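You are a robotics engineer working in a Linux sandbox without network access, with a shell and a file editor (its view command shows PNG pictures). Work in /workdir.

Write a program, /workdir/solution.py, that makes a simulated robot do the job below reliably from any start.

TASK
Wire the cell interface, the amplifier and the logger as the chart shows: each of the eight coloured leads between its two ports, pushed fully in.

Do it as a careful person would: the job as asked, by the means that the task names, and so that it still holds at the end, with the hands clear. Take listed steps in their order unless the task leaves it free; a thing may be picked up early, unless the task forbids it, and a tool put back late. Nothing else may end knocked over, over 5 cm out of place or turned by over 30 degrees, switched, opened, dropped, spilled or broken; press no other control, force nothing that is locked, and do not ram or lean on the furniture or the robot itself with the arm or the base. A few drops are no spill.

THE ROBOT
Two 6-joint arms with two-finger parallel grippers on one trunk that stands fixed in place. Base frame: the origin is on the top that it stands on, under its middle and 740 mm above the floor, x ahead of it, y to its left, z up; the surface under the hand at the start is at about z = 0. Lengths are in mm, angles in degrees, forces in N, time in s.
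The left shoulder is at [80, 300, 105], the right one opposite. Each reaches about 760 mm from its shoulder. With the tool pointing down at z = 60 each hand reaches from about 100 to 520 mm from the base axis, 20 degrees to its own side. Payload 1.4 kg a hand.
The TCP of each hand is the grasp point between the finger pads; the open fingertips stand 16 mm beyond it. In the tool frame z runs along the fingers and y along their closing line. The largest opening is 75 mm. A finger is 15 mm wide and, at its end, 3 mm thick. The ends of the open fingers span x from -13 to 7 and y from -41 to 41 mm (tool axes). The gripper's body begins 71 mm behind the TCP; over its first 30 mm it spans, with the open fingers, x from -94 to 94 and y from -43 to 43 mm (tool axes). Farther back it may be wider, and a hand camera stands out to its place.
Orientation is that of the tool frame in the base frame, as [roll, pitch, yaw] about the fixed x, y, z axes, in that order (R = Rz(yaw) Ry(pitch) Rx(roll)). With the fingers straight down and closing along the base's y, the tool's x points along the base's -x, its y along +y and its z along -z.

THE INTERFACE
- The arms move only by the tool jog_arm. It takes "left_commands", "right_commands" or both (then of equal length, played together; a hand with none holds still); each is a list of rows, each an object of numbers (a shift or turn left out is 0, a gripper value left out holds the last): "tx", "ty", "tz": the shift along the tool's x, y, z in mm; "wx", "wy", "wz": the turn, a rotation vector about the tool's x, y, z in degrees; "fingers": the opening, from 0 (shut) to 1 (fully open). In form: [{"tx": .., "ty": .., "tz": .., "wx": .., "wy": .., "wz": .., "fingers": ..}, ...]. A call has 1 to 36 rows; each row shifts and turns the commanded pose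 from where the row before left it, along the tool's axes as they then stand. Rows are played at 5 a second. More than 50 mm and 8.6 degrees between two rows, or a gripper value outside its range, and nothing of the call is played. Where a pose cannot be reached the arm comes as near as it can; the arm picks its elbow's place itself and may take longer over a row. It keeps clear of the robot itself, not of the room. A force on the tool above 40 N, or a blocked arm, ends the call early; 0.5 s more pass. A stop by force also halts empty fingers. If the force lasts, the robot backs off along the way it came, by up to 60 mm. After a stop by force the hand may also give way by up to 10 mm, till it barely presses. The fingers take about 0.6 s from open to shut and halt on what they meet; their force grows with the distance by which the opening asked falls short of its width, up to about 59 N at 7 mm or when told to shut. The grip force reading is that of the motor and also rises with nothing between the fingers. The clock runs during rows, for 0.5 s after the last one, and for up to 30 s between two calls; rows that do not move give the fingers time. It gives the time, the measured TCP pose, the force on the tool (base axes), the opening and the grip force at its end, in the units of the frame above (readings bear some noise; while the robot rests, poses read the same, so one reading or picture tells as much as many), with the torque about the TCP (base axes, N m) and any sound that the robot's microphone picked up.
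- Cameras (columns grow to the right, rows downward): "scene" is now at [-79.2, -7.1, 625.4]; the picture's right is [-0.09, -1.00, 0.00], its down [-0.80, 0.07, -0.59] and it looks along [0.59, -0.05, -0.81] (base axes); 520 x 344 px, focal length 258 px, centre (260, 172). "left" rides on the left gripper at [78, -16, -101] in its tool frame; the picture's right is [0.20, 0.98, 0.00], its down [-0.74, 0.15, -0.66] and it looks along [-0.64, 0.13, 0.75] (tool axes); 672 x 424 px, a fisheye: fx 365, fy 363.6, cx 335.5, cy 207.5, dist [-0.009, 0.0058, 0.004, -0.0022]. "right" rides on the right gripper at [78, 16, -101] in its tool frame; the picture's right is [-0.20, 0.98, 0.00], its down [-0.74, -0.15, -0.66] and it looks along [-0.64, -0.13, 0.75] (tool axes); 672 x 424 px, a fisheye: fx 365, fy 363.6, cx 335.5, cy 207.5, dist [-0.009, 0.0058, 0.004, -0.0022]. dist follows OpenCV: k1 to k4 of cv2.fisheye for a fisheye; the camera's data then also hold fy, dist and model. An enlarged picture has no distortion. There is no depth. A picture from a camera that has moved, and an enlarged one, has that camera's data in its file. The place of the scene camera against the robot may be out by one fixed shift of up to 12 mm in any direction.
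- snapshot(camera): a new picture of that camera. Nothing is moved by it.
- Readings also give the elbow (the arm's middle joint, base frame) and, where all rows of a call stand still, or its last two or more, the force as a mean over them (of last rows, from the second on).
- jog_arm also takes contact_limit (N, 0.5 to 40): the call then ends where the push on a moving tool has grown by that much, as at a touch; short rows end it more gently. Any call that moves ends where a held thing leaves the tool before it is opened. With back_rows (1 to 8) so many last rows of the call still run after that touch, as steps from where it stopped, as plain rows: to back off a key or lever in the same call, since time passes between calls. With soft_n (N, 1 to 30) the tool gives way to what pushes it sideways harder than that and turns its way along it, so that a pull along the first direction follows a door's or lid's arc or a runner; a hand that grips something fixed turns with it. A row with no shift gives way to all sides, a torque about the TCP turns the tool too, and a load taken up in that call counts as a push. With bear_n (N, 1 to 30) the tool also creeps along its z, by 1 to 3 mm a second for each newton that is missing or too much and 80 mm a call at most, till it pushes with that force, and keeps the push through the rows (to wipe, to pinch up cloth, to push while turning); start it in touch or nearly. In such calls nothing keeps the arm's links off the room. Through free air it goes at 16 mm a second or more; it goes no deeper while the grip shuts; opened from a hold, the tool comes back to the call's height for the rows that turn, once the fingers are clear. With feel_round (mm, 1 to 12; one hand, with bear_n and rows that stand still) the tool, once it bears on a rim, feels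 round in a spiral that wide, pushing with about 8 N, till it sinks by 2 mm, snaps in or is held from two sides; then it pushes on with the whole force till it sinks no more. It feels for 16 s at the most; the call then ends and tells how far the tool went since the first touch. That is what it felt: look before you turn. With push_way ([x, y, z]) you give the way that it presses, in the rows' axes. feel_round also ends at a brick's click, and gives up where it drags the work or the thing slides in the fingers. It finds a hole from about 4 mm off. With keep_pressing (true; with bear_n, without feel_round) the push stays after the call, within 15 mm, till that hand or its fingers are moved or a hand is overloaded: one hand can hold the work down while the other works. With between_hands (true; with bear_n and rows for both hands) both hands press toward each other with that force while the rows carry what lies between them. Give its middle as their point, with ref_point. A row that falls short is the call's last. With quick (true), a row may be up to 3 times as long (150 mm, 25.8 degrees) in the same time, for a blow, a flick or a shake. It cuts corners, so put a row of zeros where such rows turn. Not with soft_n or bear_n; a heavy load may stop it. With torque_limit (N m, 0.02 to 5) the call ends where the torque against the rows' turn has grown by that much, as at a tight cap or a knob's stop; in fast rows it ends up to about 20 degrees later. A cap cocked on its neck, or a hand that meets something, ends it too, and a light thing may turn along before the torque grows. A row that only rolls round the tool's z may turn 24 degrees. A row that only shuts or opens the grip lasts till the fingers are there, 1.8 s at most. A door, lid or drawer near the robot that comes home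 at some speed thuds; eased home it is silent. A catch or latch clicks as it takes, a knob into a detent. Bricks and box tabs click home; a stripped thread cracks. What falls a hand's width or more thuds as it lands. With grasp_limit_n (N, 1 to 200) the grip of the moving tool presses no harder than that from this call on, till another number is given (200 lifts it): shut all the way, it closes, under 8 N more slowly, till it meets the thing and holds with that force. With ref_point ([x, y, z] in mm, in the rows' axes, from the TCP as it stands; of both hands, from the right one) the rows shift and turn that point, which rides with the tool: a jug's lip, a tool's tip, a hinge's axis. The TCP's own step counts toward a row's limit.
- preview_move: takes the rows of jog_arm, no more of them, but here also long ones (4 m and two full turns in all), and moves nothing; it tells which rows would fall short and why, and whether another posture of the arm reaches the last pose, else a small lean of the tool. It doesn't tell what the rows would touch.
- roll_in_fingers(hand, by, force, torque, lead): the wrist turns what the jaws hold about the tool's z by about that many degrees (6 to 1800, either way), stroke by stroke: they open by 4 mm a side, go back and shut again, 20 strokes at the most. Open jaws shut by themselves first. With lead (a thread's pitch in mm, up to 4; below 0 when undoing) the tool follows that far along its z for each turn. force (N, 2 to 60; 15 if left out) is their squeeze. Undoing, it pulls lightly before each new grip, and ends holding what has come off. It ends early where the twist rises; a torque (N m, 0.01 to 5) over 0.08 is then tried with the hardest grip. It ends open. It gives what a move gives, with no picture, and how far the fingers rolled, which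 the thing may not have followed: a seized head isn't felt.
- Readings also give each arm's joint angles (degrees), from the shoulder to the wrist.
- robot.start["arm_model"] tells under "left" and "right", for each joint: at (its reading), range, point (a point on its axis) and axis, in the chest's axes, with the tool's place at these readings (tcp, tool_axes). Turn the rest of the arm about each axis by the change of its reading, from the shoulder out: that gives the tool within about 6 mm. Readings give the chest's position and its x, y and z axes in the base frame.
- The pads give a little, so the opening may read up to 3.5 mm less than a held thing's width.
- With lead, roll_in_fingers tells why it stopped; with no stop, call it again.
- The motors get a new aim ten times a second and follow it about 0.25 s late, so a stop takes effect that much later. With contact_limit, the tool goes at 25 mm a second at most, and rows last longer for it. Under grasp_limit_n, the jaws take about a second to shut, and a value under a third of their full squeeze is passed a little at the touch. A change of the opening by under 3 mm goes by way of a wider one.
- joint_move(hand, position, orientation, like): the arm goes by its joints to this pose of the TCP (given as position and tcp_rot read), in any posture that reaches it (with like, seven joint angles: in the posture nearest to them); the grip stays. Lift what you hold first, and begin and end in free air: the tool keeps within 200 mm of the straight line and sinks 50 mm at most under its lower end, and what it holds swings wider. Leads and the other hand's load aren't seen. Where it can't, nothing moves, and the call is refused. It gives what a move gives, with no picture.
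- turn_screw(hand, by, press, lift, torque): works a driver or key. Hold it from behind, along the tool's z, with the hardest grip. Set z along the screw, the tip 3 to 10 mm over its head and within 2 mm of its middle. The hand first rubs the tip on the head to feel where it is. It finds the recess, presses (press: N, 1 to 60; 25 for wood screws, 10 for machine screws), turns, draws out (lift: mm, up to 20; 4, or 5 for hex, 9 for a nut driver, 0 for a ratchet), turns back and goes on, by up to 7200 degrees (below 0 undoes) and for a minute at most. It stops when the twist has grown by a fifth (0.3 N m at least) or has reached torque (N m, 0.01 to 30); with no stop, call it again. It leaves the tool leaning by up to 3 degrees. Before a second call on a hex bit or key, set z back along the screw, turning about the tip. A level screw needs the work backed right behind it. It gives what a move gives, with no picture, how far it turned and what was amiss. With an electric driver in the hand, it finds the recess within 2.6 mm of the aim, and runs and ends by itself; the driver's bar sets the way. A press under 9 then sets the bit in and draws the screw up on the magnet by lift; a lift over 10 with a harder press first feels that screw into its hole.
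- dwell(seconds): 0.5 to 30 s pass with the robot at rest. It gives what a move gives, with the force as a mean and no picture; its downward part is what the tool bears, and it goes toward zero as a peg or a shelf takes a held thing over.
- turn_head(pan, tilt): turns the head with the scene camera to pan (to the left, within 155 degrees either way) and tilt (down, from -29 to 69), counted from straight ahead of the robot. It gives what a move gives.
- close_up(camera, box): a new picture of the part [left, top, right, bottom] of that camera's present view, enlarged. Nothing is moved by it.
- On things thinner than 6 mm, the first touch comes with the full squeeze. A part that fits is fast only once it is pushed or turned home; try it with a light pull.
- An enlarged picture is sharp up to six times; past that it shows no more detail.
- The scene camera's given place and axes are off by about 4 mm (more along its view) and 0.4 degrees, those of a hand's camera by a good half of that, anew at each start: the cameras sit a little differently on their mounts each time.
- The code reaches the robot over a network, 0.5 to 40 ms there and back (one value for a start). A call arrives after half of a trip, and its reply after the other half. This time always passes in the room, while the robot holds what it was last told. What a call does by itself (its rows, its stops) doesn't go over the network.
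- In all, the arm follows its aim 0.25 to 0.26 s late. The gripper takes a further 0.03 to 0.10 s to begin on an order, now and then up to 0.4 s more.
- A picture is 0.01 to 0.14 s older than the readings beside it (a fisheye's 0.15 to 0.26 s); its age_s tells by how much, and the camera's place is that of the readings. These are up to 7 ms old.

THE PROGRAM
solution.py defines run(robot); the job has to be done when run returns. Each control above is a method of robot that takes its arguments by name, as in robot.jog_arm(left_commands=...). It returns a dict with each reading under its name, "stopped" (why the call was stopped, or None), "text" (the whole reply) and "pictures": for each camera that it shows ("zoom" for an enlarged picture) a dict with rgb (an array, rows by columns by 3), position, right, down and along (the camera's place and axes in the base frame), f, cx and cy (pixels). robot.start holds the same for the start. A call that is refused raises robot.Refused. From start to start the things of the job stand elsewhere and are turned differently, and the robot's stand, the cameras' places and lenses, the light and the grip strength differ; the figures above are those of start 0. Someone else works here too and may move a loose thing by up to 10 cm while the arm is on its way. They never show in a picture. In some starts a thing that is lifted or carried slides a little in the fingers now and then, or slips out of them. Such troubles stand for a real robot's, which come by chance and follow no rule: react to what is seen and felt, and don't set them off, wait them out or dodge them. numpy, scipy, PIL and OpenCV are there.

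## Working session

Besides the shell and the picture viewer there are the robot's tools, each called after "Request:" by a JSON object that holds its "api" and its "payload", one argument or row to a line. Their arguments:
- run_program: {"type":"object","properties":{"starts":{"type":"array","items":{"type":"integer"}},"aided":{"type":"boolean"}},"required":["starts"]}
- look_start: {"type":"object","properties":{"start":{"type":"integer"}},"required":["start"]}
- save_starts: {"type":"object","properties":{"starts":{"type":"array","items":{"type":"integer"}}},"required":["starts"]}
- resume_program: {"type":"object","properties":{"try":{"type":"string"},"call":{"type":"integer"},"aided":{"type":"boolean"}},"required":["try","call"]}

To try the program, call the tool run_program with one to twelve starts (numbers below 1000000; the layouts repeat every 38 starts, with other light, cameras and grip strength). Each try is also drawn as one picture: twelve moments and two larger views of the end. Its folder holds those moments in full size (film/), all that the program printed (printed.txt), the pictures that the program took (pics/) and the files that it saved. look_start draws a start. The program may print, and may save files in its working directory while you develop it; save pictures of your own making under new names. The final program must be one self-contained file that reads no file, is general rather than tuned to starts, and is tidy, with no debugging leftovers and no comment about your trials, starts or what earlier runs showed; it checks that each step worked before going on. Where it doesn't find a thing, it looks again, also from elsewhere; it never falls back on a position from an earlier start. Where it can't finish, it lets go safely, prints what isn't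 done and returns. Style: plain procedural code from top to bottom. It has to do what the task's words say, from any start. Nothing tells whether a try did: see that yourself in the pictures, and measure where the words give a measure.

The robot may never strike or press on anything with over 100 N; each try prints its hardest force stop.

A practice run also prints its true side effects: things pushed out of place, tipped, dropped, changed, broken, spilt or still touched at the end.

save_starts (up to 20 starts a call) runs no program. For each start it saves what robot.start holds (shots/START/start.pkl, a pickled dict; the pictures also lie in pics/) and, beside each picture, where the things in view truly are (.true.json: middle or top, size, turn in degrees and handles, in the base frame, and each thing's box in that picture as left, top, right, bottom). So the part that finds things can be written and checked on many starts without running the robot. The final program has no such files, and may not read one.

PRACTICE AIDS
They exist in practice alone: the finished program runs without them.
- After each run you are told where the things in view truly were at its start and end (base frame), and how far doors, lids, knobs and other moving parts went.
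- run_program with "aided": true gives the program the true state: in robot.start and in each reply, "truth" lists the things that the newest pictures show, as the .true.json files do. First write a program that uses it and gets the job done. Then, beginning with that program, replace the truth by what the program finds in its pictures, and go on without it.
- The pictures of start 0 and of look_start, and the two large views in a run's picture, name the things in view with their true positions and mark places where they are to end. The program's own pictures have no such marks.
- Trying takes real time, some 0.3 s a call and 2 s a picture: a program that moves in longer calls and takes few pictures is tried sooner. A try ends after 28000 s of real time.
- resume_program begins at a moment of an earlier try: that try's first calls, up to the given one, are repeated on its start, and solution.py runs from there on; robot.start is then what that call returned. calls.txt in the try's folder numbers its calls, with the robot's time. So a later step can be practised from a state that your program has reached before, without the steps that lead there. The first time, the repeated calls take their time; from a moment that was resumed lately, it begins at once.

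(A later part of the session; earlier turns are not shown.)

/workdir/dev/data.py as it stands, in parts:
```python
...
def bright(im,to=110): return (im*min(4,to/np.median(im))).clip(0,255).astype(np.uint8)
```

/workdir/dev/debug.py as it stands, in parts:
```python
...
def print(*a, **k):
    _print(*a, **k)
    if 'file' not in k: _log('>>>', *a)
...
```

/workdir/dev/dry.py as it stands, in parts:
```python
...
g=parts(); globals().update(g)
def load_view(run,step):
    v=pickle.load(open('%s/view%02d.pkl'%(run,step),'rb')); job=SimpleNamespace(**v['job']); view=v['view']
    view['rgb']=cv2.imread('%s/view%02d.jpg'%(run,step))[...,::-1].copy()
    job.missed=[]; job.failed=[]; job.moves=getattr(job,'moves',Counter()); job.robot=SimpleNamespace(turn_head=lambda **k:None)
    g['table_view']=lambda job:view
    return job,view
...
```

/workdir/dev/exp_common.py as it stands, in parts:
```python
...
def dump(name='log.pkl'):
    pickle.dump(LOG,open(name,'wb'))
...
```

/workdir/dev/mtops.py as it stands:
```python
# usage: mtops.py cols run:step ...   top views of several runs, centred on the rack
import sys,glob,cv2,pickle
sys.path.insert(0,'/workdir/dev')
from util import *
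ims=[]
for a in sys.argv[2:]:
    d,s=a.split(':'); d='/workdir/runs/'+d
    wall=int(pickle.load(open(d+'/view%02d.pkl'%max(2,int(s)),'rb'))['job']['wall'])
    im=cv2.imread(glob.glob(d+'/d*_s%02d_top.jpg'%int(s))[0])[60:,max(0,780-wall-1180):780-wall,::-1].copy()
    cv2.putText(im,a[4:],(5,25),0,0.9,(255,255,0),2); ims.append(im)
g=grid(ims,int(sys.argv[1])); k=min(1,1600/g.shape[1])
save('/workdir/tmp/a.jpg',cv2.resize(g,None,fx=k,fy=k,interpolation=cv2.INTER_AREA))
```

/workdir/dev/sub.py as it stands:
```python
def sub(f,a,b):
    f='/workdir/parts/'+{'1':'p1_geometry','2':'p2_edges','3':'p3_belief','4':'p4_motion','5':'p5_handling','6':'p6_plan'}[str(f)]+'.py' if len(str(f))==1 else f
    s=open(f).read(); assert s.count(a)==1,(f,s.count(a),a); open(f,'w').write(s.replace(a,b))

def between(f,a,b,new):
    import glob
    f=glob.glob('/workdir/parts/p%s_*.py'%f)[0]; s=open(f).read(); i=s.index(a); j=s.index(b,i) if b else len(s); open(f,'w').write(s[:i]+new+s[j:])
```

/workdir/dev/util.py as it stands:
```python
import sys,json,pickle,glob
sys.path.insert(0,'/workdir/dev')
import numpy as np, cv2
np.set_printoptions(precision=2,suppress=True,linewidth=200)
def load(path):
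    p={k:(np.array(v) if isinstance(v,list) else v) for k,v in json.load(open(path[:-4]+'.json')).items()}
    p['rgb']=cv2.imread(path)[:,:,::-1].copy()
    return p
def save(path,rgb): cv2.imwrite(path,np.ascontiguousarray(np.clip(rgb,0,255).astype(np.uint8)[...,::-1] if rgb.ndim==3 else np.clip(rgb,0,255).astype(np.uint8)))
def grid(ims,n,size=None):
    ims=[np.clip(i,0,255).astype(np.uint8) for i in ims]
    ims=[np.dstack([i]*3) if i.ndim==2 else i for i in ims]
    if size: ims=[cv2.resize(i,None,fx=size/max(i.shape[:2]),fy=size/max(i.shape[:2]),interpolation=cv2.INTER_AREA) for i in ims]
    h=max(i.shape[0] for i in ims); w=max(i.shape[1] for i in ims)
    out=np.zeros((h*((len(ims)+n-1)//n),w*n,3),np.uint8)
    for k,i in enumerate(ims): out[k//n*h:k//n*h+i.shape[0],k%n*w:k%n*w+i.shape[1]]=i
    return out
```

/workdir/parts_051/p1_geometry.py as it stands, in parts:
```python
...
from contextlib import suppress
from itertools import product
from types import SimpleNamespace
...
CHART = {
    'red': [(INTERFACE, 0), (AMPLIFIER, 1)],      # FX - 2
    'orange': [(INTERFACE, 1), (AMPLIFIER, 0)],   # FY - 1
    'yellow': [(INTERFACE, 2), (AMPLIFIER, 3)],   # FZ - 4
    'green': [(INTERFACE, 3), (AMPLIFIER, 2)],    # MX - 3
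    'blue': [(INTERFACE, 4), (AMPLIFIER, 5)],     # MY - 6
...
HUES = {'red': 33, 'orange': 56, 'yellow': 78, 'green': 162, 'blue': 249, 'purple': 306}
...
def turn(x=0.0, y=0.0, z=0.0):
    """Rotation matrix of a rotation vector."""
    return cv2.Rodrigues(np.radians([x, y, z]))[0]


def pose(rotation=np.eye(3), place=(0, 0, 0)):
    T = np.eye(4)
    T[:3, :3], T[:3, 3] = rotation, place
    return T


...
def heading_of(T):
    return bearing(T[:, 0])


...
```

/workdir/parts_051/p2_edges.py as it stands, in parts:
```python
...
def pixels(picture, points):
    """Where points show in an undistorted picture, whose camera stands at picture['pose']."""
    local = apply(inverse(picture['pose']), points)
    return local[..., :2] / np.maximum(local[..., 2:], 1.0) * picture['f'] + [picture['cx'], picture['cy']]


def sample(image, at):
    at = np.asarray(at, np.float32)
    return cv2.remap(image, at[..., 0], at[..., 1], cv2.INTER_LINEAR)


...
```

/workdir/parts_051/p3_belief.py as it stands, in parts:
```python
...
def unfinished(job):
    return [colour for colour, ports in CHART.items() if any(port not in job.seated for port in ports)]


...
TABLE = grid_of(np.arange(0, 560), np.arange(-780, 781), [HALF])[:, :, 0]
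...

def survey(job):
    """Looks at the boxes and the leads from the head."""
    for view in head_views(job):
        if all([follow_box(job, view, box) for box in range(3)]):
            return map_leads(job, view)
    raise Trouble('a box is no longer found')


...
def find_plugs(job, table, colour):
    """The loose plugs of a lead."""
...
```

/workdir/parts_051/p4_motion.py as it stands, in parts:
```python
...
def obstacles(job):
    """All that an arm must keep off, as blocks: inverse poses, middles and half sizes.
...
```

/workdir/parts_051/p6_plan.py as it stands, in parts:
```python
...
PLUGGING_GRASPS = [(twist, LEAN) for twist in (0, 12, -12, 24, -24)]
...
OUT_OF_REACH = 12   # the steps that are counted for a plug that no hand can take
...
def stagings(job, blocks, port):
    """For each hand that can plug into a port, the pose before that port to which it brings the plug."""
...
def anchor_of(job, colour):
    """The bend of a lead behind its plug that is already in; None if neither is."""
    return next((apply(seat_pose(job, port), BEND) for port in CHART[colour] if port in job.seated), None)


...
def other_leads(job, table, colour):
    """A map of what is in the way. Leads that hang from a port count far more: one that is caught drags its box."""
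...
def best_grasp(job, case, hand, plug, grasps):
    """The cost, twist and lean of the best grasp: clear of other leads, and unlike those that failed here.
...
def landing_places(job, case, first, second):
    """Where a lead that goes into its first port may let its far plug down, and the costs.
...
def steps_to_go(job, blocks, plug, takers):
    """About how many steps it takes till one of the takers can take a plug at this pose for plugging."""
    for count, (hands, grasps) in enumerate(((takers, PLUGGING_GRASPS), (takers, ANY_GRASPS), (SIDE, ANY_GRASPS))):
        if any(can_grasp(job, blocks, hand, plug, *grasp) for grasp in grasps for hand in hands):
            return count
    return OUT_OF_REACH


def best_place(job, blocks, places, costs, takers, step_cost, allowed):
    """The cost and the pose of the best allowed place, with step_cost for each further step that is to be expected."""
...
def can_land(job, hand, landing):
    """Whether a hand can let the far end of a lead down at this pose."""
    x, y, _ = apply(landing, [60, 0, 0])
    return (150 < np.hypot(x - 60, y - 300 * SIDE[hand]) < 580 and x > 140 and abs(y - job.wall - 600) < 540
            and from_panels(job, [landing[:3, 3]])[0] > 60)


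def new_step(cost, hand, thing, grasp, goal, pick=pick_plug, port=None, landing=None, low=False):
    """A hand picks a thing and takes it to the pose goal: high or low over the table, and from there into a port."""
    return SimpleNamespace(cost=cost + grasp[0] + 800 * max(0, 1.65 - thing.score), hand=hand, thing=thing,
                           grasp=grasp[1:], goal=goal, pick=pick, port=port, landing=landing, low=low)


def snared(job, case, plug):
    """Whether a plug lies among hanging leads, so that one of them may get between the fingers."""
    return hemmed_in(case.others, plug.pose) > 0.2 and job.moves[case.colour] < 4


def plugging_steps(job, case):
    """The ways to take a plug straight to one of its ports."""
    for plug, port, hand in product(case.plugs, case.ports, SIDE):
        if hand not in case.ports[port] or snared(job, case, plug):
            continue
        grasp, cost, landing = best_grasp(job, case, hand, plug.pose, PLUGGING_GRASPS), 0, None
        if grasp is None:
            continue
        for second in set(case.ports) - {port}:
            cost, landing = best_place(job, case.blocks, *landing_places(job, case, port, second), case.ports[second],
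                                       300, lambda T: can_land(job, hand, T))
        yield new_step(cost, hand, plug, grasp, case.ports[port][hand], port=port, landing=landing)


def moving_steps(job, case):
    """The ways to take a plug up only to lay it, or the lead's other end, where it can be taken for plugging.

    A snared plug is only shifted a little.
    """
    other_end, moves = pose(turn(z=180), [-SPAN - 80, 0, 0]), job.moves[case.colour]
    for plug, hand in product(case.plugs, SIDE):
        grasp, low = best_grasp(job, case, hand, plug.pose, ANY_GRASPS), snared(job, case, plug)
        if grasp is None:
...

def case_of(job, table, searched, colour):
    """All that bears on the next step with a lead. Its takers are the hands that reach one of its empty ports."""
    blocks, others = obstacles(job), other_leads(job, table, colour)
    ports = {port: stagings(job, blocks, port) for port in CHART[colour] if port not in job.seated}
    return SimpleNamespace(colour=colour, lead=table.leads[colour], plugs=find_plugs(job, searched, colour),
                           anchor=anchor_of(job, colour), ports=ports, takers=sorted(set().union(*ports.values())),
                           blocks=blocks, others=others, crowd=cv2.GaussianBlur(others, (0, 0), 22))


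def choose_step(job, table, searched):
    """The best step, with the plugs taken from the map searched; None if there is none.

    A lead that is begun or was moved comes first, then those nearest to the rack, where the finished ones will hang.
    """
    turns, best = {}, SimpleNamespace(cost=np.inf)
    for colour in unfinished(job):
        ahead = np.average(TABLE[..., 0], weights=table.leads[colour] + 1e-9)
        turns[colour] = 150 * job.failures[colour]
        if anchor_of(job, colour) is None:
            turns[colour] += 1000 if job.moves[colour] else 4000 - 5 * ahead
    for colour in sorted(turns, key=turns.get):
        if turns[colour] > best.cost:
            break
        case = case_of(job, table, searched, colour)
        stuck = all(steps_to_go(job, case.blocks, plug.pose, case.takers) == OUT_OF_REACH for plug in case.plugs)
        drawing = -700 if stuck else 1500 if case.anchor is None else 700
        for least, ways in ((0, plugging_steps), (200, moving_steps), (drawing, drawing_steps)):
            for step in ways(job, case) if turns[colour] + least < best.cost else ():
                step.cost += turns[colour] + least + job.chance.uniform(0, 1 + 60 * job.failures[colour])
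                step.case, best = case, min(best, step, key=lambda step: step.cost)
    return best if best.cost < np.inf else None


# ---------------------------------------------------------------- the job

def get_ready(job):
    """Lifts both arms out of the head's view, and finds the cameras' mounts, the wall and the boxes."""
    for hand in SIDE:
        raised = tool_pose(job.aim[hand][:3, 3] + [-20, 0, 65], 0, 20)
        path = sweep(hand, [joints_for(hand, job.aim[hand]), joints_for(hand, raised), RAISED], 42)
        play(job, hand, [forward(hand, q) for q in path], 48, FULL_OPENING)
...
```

View /workdir/tmp/a.jpg

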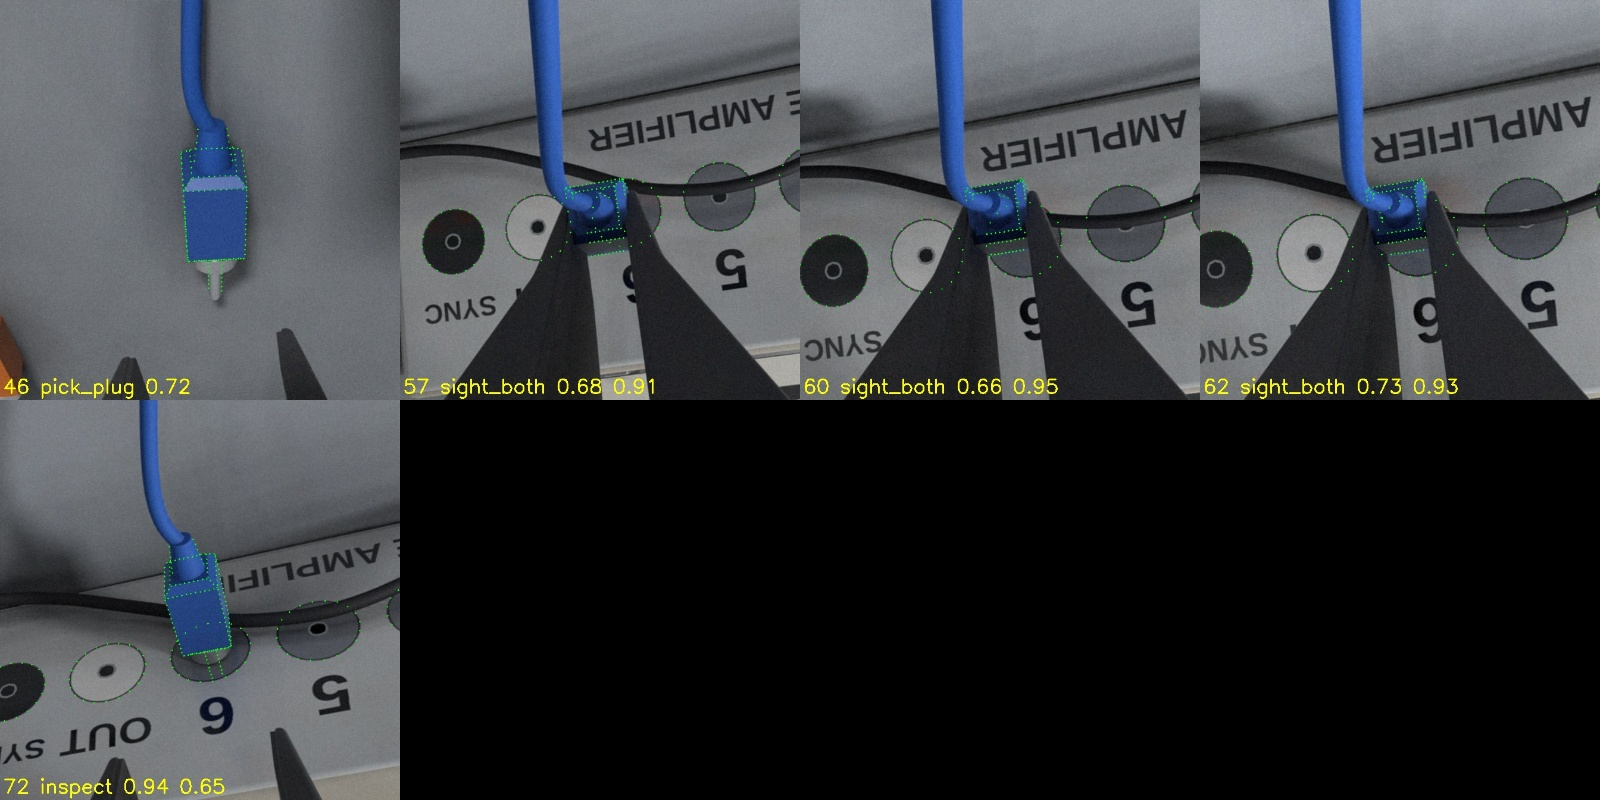

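```bash
cd /workdir && cat dev/dry.py dev/data.py; python dev/mtops.py 2 051_start52:13 051_start52:14 051_start52:26 051_start52:27 051_start52:28 051_start52:29
```

```text
# usage: dry.py run:step ...   plans a step on a saved view and draws it
import sys; sys.path.insert(0,'/workdir/dev')
from data import *
import time
g=parts(); globals().update(g)
def load_view(run,step):
    v=pickle.load(open('%s/view%02d.pkl'%(run,step),'rb')); job=SimpleNamespace(**v['job']); view=v['view']
    view['rgb']=cv2.imread('%s/view%02d.jpg'%(run,step))[...,::-1].copy()
    job.missed=[]; job.failed=[]; job.moves=getattr(job,'moves',Counter()); job.robot=SimpleNamespace(turn_head=lambda **k:None)
    g['table_view']=lambda job:view
    return job,view
if __name__=='__main__':
  ims=[]
  for a in sys.argv[1:]:
    run,step=a.split(':'); job,view=load_view('runs/'+run,int(step))
    t=time.process_time(); table=g['survey'](job); t1=time.process_time(); s=choose_step(job,table,table); t2=time.process_time()
    im=bright(sample(view['rgb'],pixels(view,TABLE))).copy()
    px=lambda p:(int(p[1]+780),int(p[0]))
    if s:
        print(a,s.thing.colour,s.thing.pose[:2,3].round(),round(heading_of(s.thing.pose)),s.hand,s.grasp,'cost %.0f'%s.cost,s.port,s.pick.__name__,s.low,s.goal[:2,3].round(),s.landing is not None and (s.landing[:2,3].round(),round(heading_of(s.landing))),'cpu %.1f %.1f'%(t1-t,t2-t1))
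        T=grasp_pose(s.thing.pose,*s.grasp); job.grip[s.hand]=grip_after(s.thing.pose,s.grasp[0],T)
        g['where']=lambda job,hand:hover(T); job.reply={s.hand+'_gripper_width':13}
        def fake(job,hand,aims,*a,**k):
            P=[apply(true_pose(job.belief,hand,A)@job.grip[hand],BEND) for A in aims]
            print('   rows',len(P),'cpu %.1f'%(time.process_time()-t2),'z',' '.join('%.0f'%p[2] for p in P[::5]))
            for p in P: cv2.circle(im,px(p),max(1,int(p[2]/70)),(0,255,255),1)
        g['play']=fake
        try: s.low or bring(job,s.hand,s.goal,far_end_of(s.case,s.thing),s.landing)
        except Trouble as e: print('   ',e)
        for P,c in ((s.thing.pose,(255,255,0)),(s.landing,(255,0,255)),(s.goal,(0,255,0))):
            if P is not None: cv2.arrowedLine(im,px(apply(P,[TAIL,0,0])),px(apply(P,[TIP,0,0])),c,3)
    else: print(a,'no step')
    im=im[::-1,::-1][40:,100:-200].copy(); cv2.putText(im,a,(5,25),0,0.9,(255,255,0),2); ims.append(im)
  G=grid(ims,2); k=min(1,1600/G.shape[1]); save('tmp/a.jpg',cv2.resize(G,None,fx=k,fy=k,interpolation=cv2.INTER_AREA))
import sys,glob,pickle,os,json
sys.path.insert(0,'/workdir/dev')
from util import *
from types import SimpleNamespace
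def parts():
    g={}; exec(''.join(open(f).read() for f in sorted(glob.glob('/workdir/parts/p*.py'))),g); return g
def pictures(run,by=None):
    """debug pictures of a run with their raw rgb"""
    zs={}
    for f in glob.glob(run+'/pics/*_zoom.json'):
        j=json.load(open(f)); zs.setdefault((tuple(np.round(j['position'],1)),tuple(np.round(j['along'],3))),[]).append(f[:-5]+'.png')
    out=[]; used={}
    for f in sorted(glob.glob(run+'/d*.pkl')):
        p=pickle.load(open(f,'rb'))
        if by and p['by'] not in by: continue
        key=(tuple(np.round(p['position'],1)),tuple(np.round(p['along'],3)))
        if key not in zs: continue
        p['file']=sorted(zs[key])[0]; p['run']=run; out.append(p)
    return out
def rgb(p):
    p['rgb']=cv2.imread(p['file'])[...,::-1].copy(); return p
def bright(im,to=110): return (im*min(4,to/np.median(im))).clip(0,255).astype(np.uint8)
```

View /workdir/tmp/a.jpg

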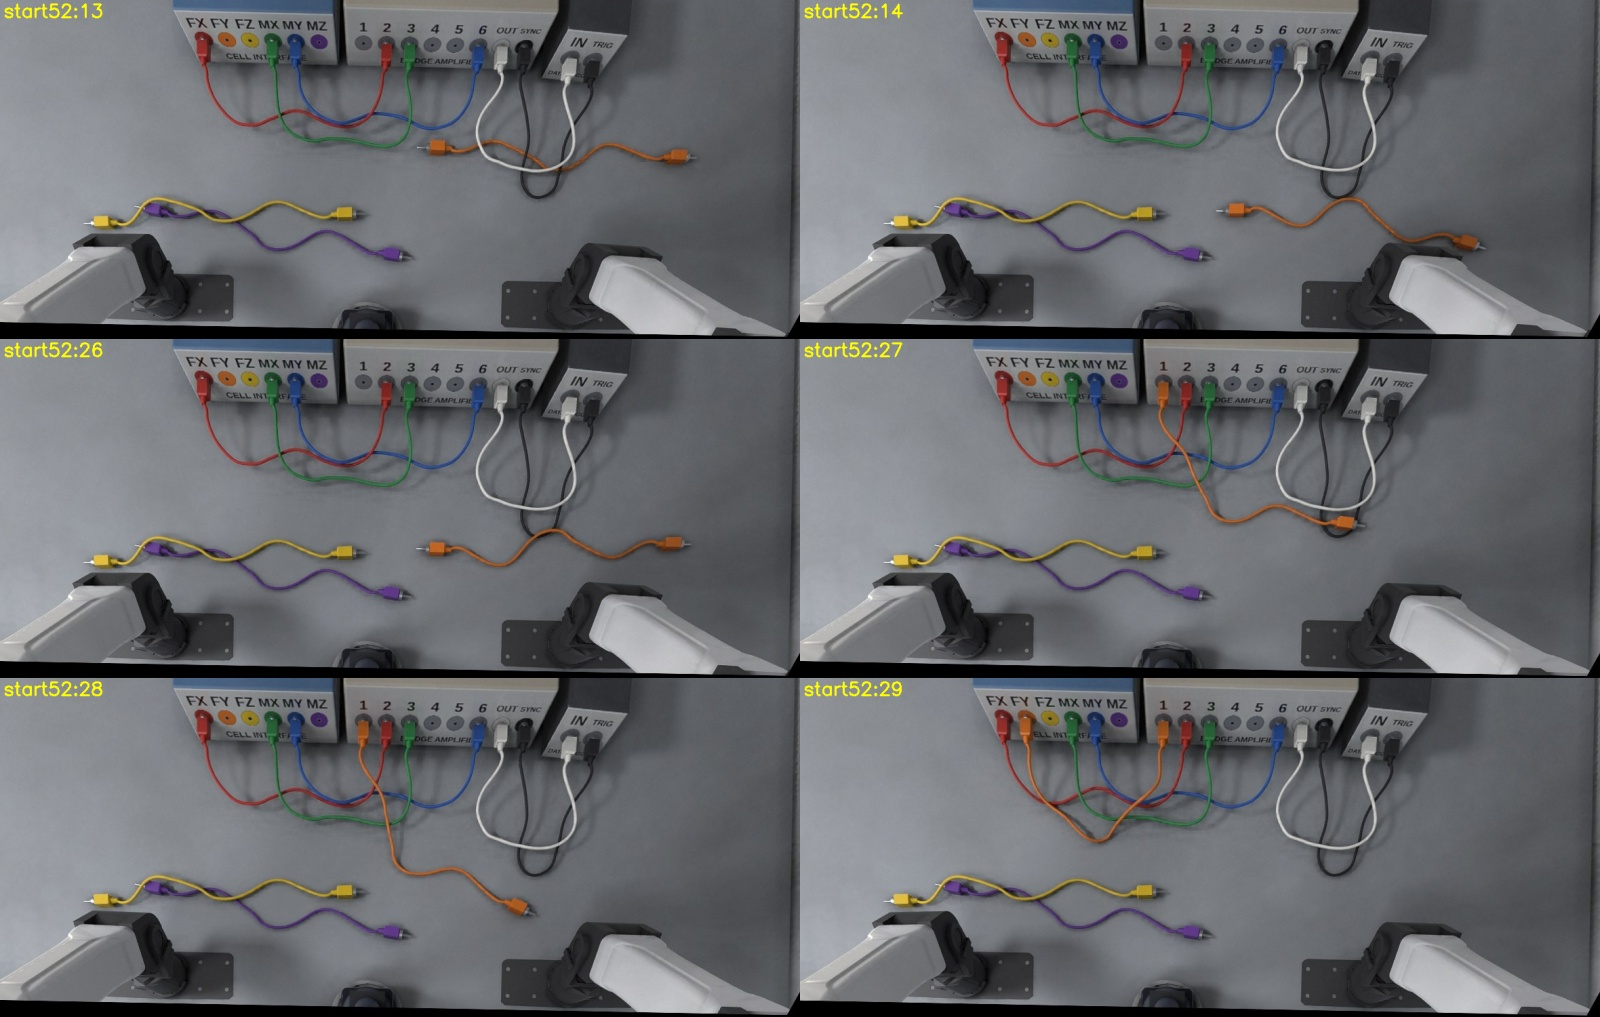

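```bash
cd /workdir && cat > tmp/cov.py <<'E'
import sys; sys.path.insert(0,'/workdir/dev')
from dry import *
def covered(table, colour, other):
    lead = np.uint8(table.masks[colour]) & cv2.dilate(np.uint8(table.leads[colour]), np.ones((15, 15)))
    disc=cv2.getStructuringElement(cv2.MORPH_ELLIPSE,(25,25))
    gaps = cv2.morphologyEx(lead, cv2.MORPH_CLOSE, disc) > cv2.dilate(lead,np.ones((3,3)))
    o=np.uint8(table.masks[other]) & cv2.dilate(np.uint8(table.leads[other]), np.ones((15, 15)))
    return int((gaps & (o>0)).sum())
ims=[]
for a in sys.argv[1:]:
    run,step=a.split(':'); job,view=load_view('runs/'+run,int(step)); table=g['survey'](job)
    r=[(o,c,covered(table,c,o)) for c in unfinished(job) for o in unfinished(job) if o!=c]
    t=' '.join('%s/%s:%d'%(o[:3],c[:3],n) for o,c,n in r if n>0)
    print(a,t)
    im=bright(sample(view['rgb'],pixels(view,TABLE)))[::-1,::-1][100:500,max(0,780-int(job.wall)-1180):780-int(job.wall)].copy()
    cv2.putText(im,a[4:]+' '+t,(5,25),0,0.8,(255,255,0),2); ims.append(im)
G=grid(ims,2); k=min(1,1900/G.shape[1]); save('tmp/a.jpg',cv2.resize(G,None,fx=k,fy=k,interpolation=cv2.INTER_AREA))
E
python tmp/cov.py $(for s in 132 113 106 111 140 45 46 47 49 50 51 52; do echo 051_start$s:2; done)
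```

```text
051_start132:2 bla/blu:7
051_start113:2 bla/blu:5 yel/pur:12 blu/bla:14
051_start106:2 
051_start111:2 bla/gre:1 gre/bla:5
051_start140:2 ora/bla:1
051_start45:2 bla/ora:4 bla/gre:7 yel/pur:17 ora/bla:2 gre/bla:2
051_start46:2 red/whi:4
051_start47:2 bla/ora:1 ora/bla:5
051_start49:2 
051_start50:2 yel/red:32 red/yel:10 yel/pur:7
051_start51:2 blu/ora:11 red/pur:2
051_start52:2 yel/pur:11 blu/bla:14
```

View /workdir/tmp/a.jpg

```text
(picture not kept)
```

```bash
cd /workdir && cat > tmp/cov.py <<'E'
import sys; sys.path.insert(0,'/workdir/dev')
from dry import *
def parted_by(lead, other):
    """Whether a lead's map falls into more pieces without the other lead than with it."""
    joined = np.maximum(lead, cv2.dilate(other, np.ones((13, 13))) * cv2.dilate(lead, np.ones((31, 31))))
    labels = [cv2.connectedComponents(np.uint8(image))[1][lead > 0] for image in (lead, joined)]
    return len(set(labels[0])) > len(set(labels[1]))
def under(table,c,o):
    return parted_by(table.leads[c],table.leads[o]) and (c in HUES or not parted_by(table.leads[o],table.leads[c]))
if __name__=='__main__':
  ims=[]
  for a in sys.argv[1:]:
    run,step=a.split(':'); job,view=load_view('runs/'+run,int(step)); table=g['survey'](job)
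    t=' '.join('%s/%s'%(o[:3],c[:3]) for c in unfinished(job) for o in unfinished(job) if o!=c and under(table,c,o))
    print(a,t)
E
python tmp/cov.py $(for s in 132 113 106 111 140 45 46 47 49 50 51 52; do echo 051_start$s:2; done)
cat > tmp/cov2.py <<'E'
import sys,re; sys.path.insert(0,'/workdir/dev'); sys.path.insert(0,'/workdir/tmp')
from cov import *
from scipy.spatial import cKDTree
out=[]
for run in sorted(sum([glob.glob('runs/%s_start*'%r) for r in sys.argv[1:]],[])):
    L=open(run+'/log.txt').read()
    for m in re.finditer(r'-> s(\d+) (\w+) .*land',L):
        s,c=int(m[1]),m[2]
        try:
            job,view=load_view(run,s); t0=g['survey'](job); j1,view=load_view(run,s+1); t1=g['survey'](j1)
        except Exception as e: continue
        for o in unfinished(job):
            if o==c or anchor_of(job,o) is not None: continue
            A,B=TABLE[t0.leads[o]>0],TABLE[t1.leads[o]>0]
            if len(A)<50 or len(B)<50: continue
            d=np.percentile(cKDTree(A).query(B[::5])[0],80)
            u,v=under(t0,c,o),under(t0,o,c)
            out.append((run,s,c,o,u,v,d))
            if u or d>15: print(run[5:],s,c,o,'UNDER' if u else 'over' if v else '-','%.0f'%d,(B.mean(0)-A.mean(0))[:2].round(),A.mean(0)[:2].round(),flush=True)
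pickle.dump(out,open('tmp/cov_%s.pkl'%sys.argv[1],'wb'))
E
(python tmp/cov2.py 051 > tmp/cov_051.txt 2>&1 &) ; timeout 560 python tmp/cov2.py 045 > tmp/cov_045.txt 2>&1; sleep 5; cat tmp/cov_045.txt tmp/cov_051.txt
```

```text
051_start132:2 gre/ora blu/bla
051_start113:2 bla/blu yel/pur ora/bla
051_start106:2 
051_start111:2 bla/gre
051_start140:2 bla/ora
051_start45:2 bla/ora bla/gre yel/pur
051_start46:2 red/whi
051_start47:2 ora/bla
051_start49:2 
051_start50:2 yel/red pur/red red/yel red/pur yel/pur
051_start51:2 blu/ora red/pur
051_start52:2 yel/pur blu/bla
045_start102 7 orange black UNDER 41 [30. 19.] [ 225. -304.]
045_start41 6 purple red UNDER 38 [-26. -17.] [244. 231.]
045_start41 9 black blue UNDER 17 [-10.  -2.] [ 218. -189.]
045_start41 9 black white - 41 [-24. -35.] [214. -19.]
045_start43 4 red white UNDER 1 [ -3. -11.] [339. 332.]
045_start43 9 purple white over 17 [10.  2.] [236. 249.]
045_start44 7 black red UNDER 0 [-1.  3.] [242.  25.]
045_start44 7 black green UNDER 8 [-6. -1.] [ 243. -414.]
045_start68 5 orange blue UNDER 85 [35. 47.] [ 265. -333.]
045_start69 9 black green UNDER 0 [-2. -3.] [188. -79.]
045_start69 16 yellow purple UNDER 1 [-0. -1.] [136. 135.]
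045_start71 4 blue white - 680 [ -77. -282.] [289. 173.]
045_start73 15 black green over 29 [-28.   5.] [ 238. -269.]
045_start75 2 blue black UNDER 46 [30. 43.] [ 359. -177.]
045_start75 13 purple yellow UNDER 19 [ 1. 30.] [161.  71.]
045_start94 13 white red UNDER 100 [-58. -63.] [145.  75.]
045_start94 14 yellow red UNDER 25 [-16.  -5.] [87. 13.]
051_start111 13 black green over 41 [-30.   6.] [ 242. -268.]
051_start113 2 blue black UNDER 38 [37. 62.] [ 357. -184.]
051_start113 13 purple yellow UNDER 16 [-1. 26.] [162.  72.]
051_start113 15 yellow black - 59 [  2. -85.] [391. -79.]
051_start132 2 blue black over 174 [-11. 324.] [ 323. -482.]
051_start132 5 red white UNDER 0 [0. 9.] [176. -10.]
051_start132 11 orange black - 26 [8. 5.] [ 316. -168.]
051_start140 9 orange black UNDER 44 [27. 29.] [ 225. -302.]
051_start45 6 orange black UNDER 41 [ 18. -42.] [ 231. -141.]
051_start45 13 purple yellow UNDER 51 [40. 54.] [178. 148.]
051_start46 13 black green - 110 [65. 65.] [ 176. -365.]
051_start50 9 purple red UNDER 49 [-24.  -0.] [203. 268.]
051_start50 9 purple yellow UNDER 11 [-8. -4.] [197. 334.]
051_start50 14 yellow red UNDER 17 [ 9. 15.] [179. 267.]
051_start51 2 orange blue UNDER 17 [ 9. 32.] [ 406. -180.]
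```

```bash
cd /workdir && python - <<'E'
import sys; sys.path.insert(0,'dev')
from sub import *
sub(3,'''def survey(job):''','''def parted_by(table, colour, other):
    """Whether the picture of a lead falls into more pieces than it would without another lead."""
    lead, mask = table.leads[colour], table.masks[colour]
    bridges = cv2.dilate(table.leads[other], np.ones((13, 13))) * cv2.dilate(lead, np.ones((31, 31))) > 0
    parted, joined = (cv2.connectedComponents(np.uint8(image))[1][lead > 0] for image in (mask, mask | bridges))
    return len(set(parted)) > len(set(joined))


def lies_under(table, colour, other):
    """Whether another lead lies across this one. White and black may look parted even where they are on top."""
    return parted_by(table, colour, other) and (colour in HUES or not parted_by(table, other, colour))


def survey(job):''')
sub(1,"from itertools import product","from itertools import permutations, product")
between(6,'def plugging_steps','def moving_steps','''def best_landing(job, case, port, hand):
    """The cost and the pose of the best place for the far plug, if a hand takes the first one to this port."""
    if case.anchor is not None:
        return 0, None
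    second, = set(case.ports) - {port}
    return best_place(job, case.blocks, *landing_places(job, case, port, second), case.ports[second], 300,
                      lambda T: can_land(job, hand, T))


def plugging_steps(job, case):
    """The ways to take a plug straight to one of its ports."""
    for plug, (port, hand) in product(case.plugs, case.landings):
        grasp = None if snared(job, case, plug) else best_grasp(job, case, hand, plug.pose, PLUGGING_GRASPS)
        if grasp is not None:
            cost, landing = case.landings[port, hand]
            yield new_step(cost - case.least, hand, plug, grasp, case.ports[port][hand], port=port, landing=landing)


''')
between(6,'def case_of','# ---------------------------------------------------------------- the job','''def case_of(job, table, searched, colour):
    """All that bears on the next step with a lead. Its takers are the hands that can well plug it in."""
    blocks, others = obstacles(job), other_leads(job, table, colour)
    ports = {port: stagings(job, blocks, port) for port in CHART[colour] if port not in job.seated}
    case = SimpleNamespace(colour=colour, lead=table.leads[colour], plugs=find_plugs(job, searched, colour),
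                           anchor=anchor_of(job, colour), ports=ports, blocks=blocks, others=others,
                           crowd=cv2.GaussianBlur(others, (0, 0), 22))
    case.landings = {(port, hand): best_landing(job, case, port, hand) for port in ports for hand in ports[port]}
    case.least = min((cost for cost, _ in case.landings.values()), default=0)
    case.takers = sorted({hand for (_, hand), (cost, _) in case.landings.items() if cost <= case.least + 500})
    return case


def turns_of(job, table):
    """For each unfinished lead, a cost that sets its turn.

    One that is begun or was moved comes first, then those nearest to the rack, where the finished ones will hang.
    One that lies across another goes before it, since it would be rolled away.
    """
    turns = {colour: 150 * job.failures[colour] for colour in unfinished(job)}
    loose = [colour for colour in turns if anchor_of(job, colour) is None]
    for colour in loose:
        ahead = np.average(TABLE[..., 0], weights=table.leads[colour] + 1e-9)
        turns[colour] += 1000 if job.moves[colour] else 4000 - 5 * ahead
    for lower, upper in permutations(loose, 2):
        if lies_under(table, lower, upper):
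            turns[lower] += 250
            turns[upper] -= 250
    return turns


def choose_step(job, table, searched):
    """The best step, with the plugs taken from the map searched; None if there is none."""
    turns, best = turns_of(job, table), SimpleNamespace(cost=np.inf)
    for colour in sorted(turns, key=turns.get):
        if turns[colour] > best.cost:
            break
        case = case_of(job, table, searched, colour)
        stuck = all(steps_to_go(job, case.blocks, plug.pose, case.takers) == OUT_OF_REACH for plug in case.plugs)
        drawing = -700 if stuck else 1500 if case.anchor is None else 700
        for extra, ways in ((0, plugging_steps), (200, moving_steps), (drawing, drawing_steps)):
            least = turns[colour] + case.least + extra
            for step in ways(job, case) if least < best.cost else ():
                step.cost += least + job.chance.uniform(0, 1 + 60 * job.failures[colour])
                step.case, best = case, min(best, step, key=lambda step: step.cost)
    return best if best.cost < np.inf else None


''')
E
cat > tmp/cov.py <<'E'
import sys; sys.path.insert(0,'/workdir/dev')
from dry import *
for a in sys.argv[1:]:
    run,step=a.split(':'); job,view=load_view('runs/'+run,int(step)); table=g['survey'](job)
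    t=' '.join('%s/%s'%(o[:3],c[:3]) for c in unfinished(job) for o in unfinished(job) if o!=c and lies_under(table,c,o))
    t0=time.process_time(); print(a,t,'|',' '.join('%s %.0f'%(c[:3],v) for c,v in sorted(turns_of(job,table).items(),key=lambda p:p[1])),'%.1f'%(time.process_time()-t0))
E
python tmp/cov.py $(for s in 132 113 106 111 140 45 46 47 49 50 51 52; do echo 051_start$s:2; done) 045_start75:2 045_start94:13 045_start68:5; python dev/dry.py 051_start113:2 045_start75:2 051_start52:13 051_start52:14 045_start94:13 045_start68:5
```

```text
051_start132:2 gre/ora | red 2158 blu 2232 bla 2386 gre 2669 pur 2814 whi 3108 ora 3174 yel 3382 0.6
051_start113:2 bla/blu yel/pur | bla 1964 red 2220 blu 2384 ora 2469 whi 2628 gre 2829 yel 2933 pur 3361 0.4
051_start106:2  | blu 2326 red 2554 ora 2612 whi 2941 bla 3043 pur 3064 gre 3275 yel 3540 0.4
051_start111:2 bla/gre | blu 2170 red 2311 ora 2553 whi 2589 bla 2591 pur 2775 gre 3052 yel 3242 0.4
051_start140:2 bla/ora | red 2012 blu 2372 whi 2468 bla 2625 pur 2912 ora 3084 gre 3164 yel 3410 0.5
051_start45:2 bla/ora bla/gre yel/pur | blu 1974 red 2030 bla 2367 whi 2573 yel 2857 ora 2973 pur 3148 gre 3311 0.6
051_start46:2 red/whi | red 1929 blu 2088 ora 2489 whi 2648 pur 2716 bla 2906 gre 3113 yel 3248 0.6
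051_start47:2  | red 2069 blu 2170 ora 2529 whi 2538 bla 2665 pur 3040 gre 3076 yel 3335 0.5
051_start49:2  | red 2026 blu 2112 ora 2381 whi 2721 bla 2738 gre 2955 pur 3146 yel 3406 0.5
051_start50:2 yel/red pur/red red/yel red/pur yel/pur | blu 2256 ora 2368 gre 2714 yel 2762 whi 2772 red 2982 pur 3119 bla 3204 0.5
051_start51:2 blu/ora red/pur | blu 1718 whi 2260 ora 2308 red 2574 gre 2701 bla 3073 pur 3204 yel 3280 0.4
051_start52:2 yel/pur blu/bla | blu 1939 red 2291 whi 2464 bla 2507 ora 2618 yel 2829 gre 2859 pur 3467 0.4
045_start75:2 bla/blu yel/pur | bla 1957 red 2223 blu 2387 ora 2474 whi 2683 gre 2835 yel 2942 pur 3368 0.4
045_start94:13 red/yel | red 795 whi 3139 yel 3642 0.0
045_start68:5 blu/ora | blu 795 ora 2868 whi 2918 bla 3057 pur 3062 gre 3280 yel 3536 0.3
051_start113:2 red [373. 358.] 84 left (0, 42) cost 2223 (0, 0) pick_plug False [364. 188.] (array([262., -68.]), -73) cpu 1.0 4.0
   rows 1 cpu 0.1 z 71
   rows 70 cpu 0.2 z 81 139 221 269 292 375 417 417 425 350 333 291 231 152
045_start75:2 red [339.   4.] -96 left (0, 42) cost 2226 (0, 0) pick_plug False [363. 188.] (array([262., -68.]), -73) cpu 1.0 3.7
   rows 1 cpu 0.1 z 71
   rows 77 cpu 0.2 z 93 188 253 287 333 417 415 417 418 415 384 343 312 258 185 91
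051_start52:13 yellow [184.  33.] -87 left (0, 42) cost 2834 (0, 2) pick_plug False [365. 165.] (array([189., -69.]), -89) cpu 1.0 4.3
   rows 1 cpu 0.1 z 71
   rows 98 cpu 0.4 z 93 189 247 277 288 294 381 416 413 421 425 438 432 417 348 343 317 265 192 106
051_start52:14 orange [ 190. -101.] 90 right (0, 42) cost 1422 None pick_plug False [230. 257.] (array([ 230., -100.]), -90) cpu 0.9 3.2
   rows 1 cpu 0.1 z 71
   rows 80 cpu 0.3 z 93 188 247 279 288 294 395 417 417 416 390 346 331 293 225 142
045_start94:13 red [182. -49.] -78 left (0, 42) cost 825 (1, 1) pick_plug False [ 346. -123.] (array([226., 130.]), 77) cpu 0.9 1.2
   rows 1 cpu 0.1 z 71
   rows 62 cpu 0.2 z 92 195 259 289 347 414 417 367 341 304 241 151 84
045_start68:5 blue [ 228. -152.] 90 right (0, 42) cost 862 (1, 5) pick_plug False [ 303. -197.] (array([ 239., -456.]), -65) cpu 0.9 1.6
   rows 1 cpu 0.1 z 71
   rows 61 cpu 0.2 z 90 183 237 264 290 356 417 350 333 302 243 155 71
```

View /workdir/tmp/a.jpg

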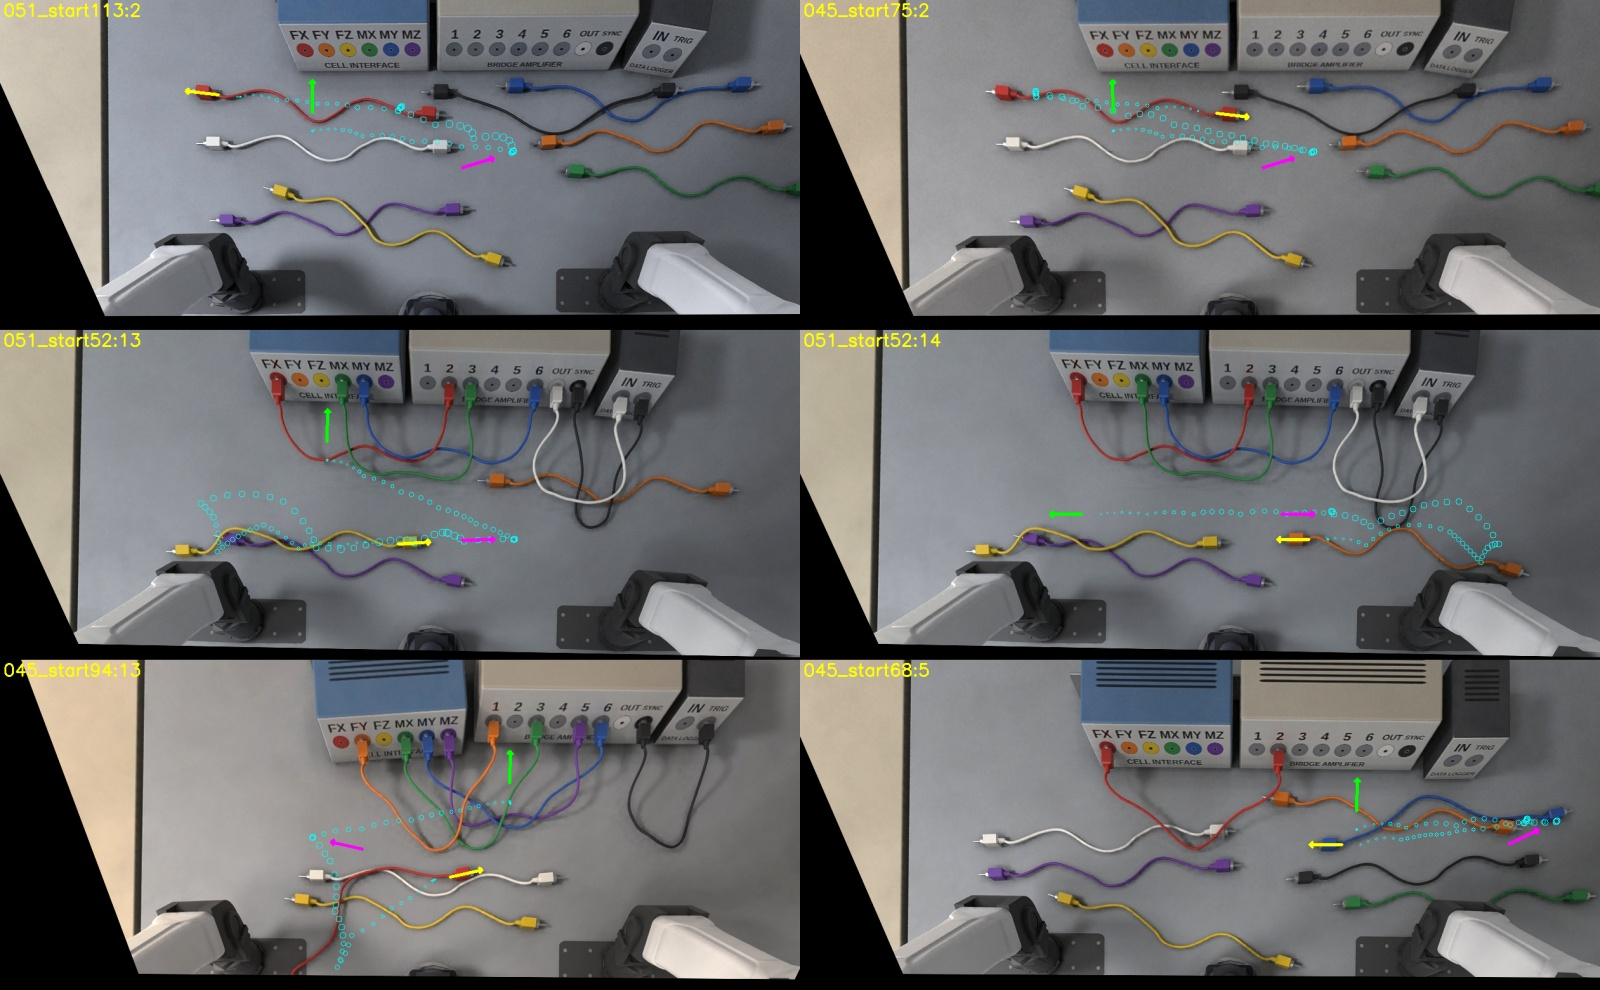

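```bash
cd /workdir && cat > tmp/opts.py <<'E'
import sys; sys.path.insert(0,'/workdir/dev')
from dry import *
run,step,colour=sys.argv[1:4]
job,view=load_view('runs/'+run,int(step)); table=g['survey'](job); case=case_of(job,table,table,colour)
print('boxes',job.belief[42:].round(1)); print([(p.pose[:2,3].round(),round(heading_of(p.pose)),round(p.score,2),steps_to_go(job,case.blocks,p.pose,case.takers)) for p in case.plugs], 'least %.0f'%case.least, case.takers, {k:round(min(v[0],9999)) for k,v in case.landings.items()})
for ways in (plugging_steps,moving_steps,drawing_steps):
    for s in sorted(ways(job,case),key=lambda s:s.cost)[:5]: print(ways.__name__,'%.0f'%s.cost,s.thing.pose[:2,3].round(),s.hand,s.grasp,s.port,s.goal[:2,3].round())
E
python tmp/opts.py 051_start113 2 black; python tmp/opts.py 045_start75 2 black; python tmp/opts.py 051_start113 4 black; ls runs | grep -E 'start(37|75|113)$'
```

```text
boxes [ 411.2  188.4    0.2  411.9  -33.7    0.3  409.5 -327.1   -8.9]
[(array([375., -14.]), 90, np.float64(2.08), 2), (array([ 377., -370.]), -84, np.float64(1.92), 12)] least 3 ['right'] {((1, 7), 'right'): 16, ((2, 1), 'right'): 3}
moving_steps 98 [375. -14.] left (208, 42) None [270. 250.]
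moving_steps 489 [375. -14.] left (208, 42) None [270. 257.]
drawing_steps 31 [363. -60.] right (0, 42) None [ 258. -136.]
drawing_steps 40 [359. -75.] right (0, 42) None [ 253. -151.]
drawing_steps 47 [354. -88.] right (0, 42) None [ 227. -116.]
drawing_steps 57 [ 349. -103.] right (0, 42) None [ 244. -179.]
drawing_steps 59 [ 366. -332.] right (0, 42) None [ 239. -359.]
boxes [ 410.9  188.2    0.2  411.6  -34.1    0.4  408.6 -327.7   -8.9]
[(array([374., -14.]), 90, np.float64(2.14), 2), (array([ 376., -370.]), -87, np.float64(2.04), 12)] least 3 ['right'] {((1, 7), 'right'): 16, ((2, 1), 'right'): 3}
moving_steps 101 [374. -14.] left (208, 42) None [270. 250.]
moving_steps 490 [374. -14.] left (208, 42) None [270. 257.]
drawing_steps 29 [364. -57.] right (0, 42) None [ 259. -133.]
drawing_steps 37 [358. -73.] right (0, 42) None [ 253. -150.]
drawing_steps 48 [354. -88.] right (0, 42) None [ 248. -165.]
drawing_steps 55 [ 348. -102.] right (0, 42) None [ 243. -179.]
drawing_steps 65 [ 367. -331.] right (0, 42) None [ 240. -358.]
boxes [ 410.4  187.4    0.1  412.2  -34.6    0.3  409.3 -327.6   -9. ]
[(array([395.,  29.]), 87, np.float64(1.99), 12), (array([ 398., -342.]), -87, np.float64(1.84), 12)] least 10 ['right'] {((1, 7), 'right'): 10, ((2, 1), 'right'): 11}
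011_start37
045_start75
049_start75
050_start75
051_start113
```

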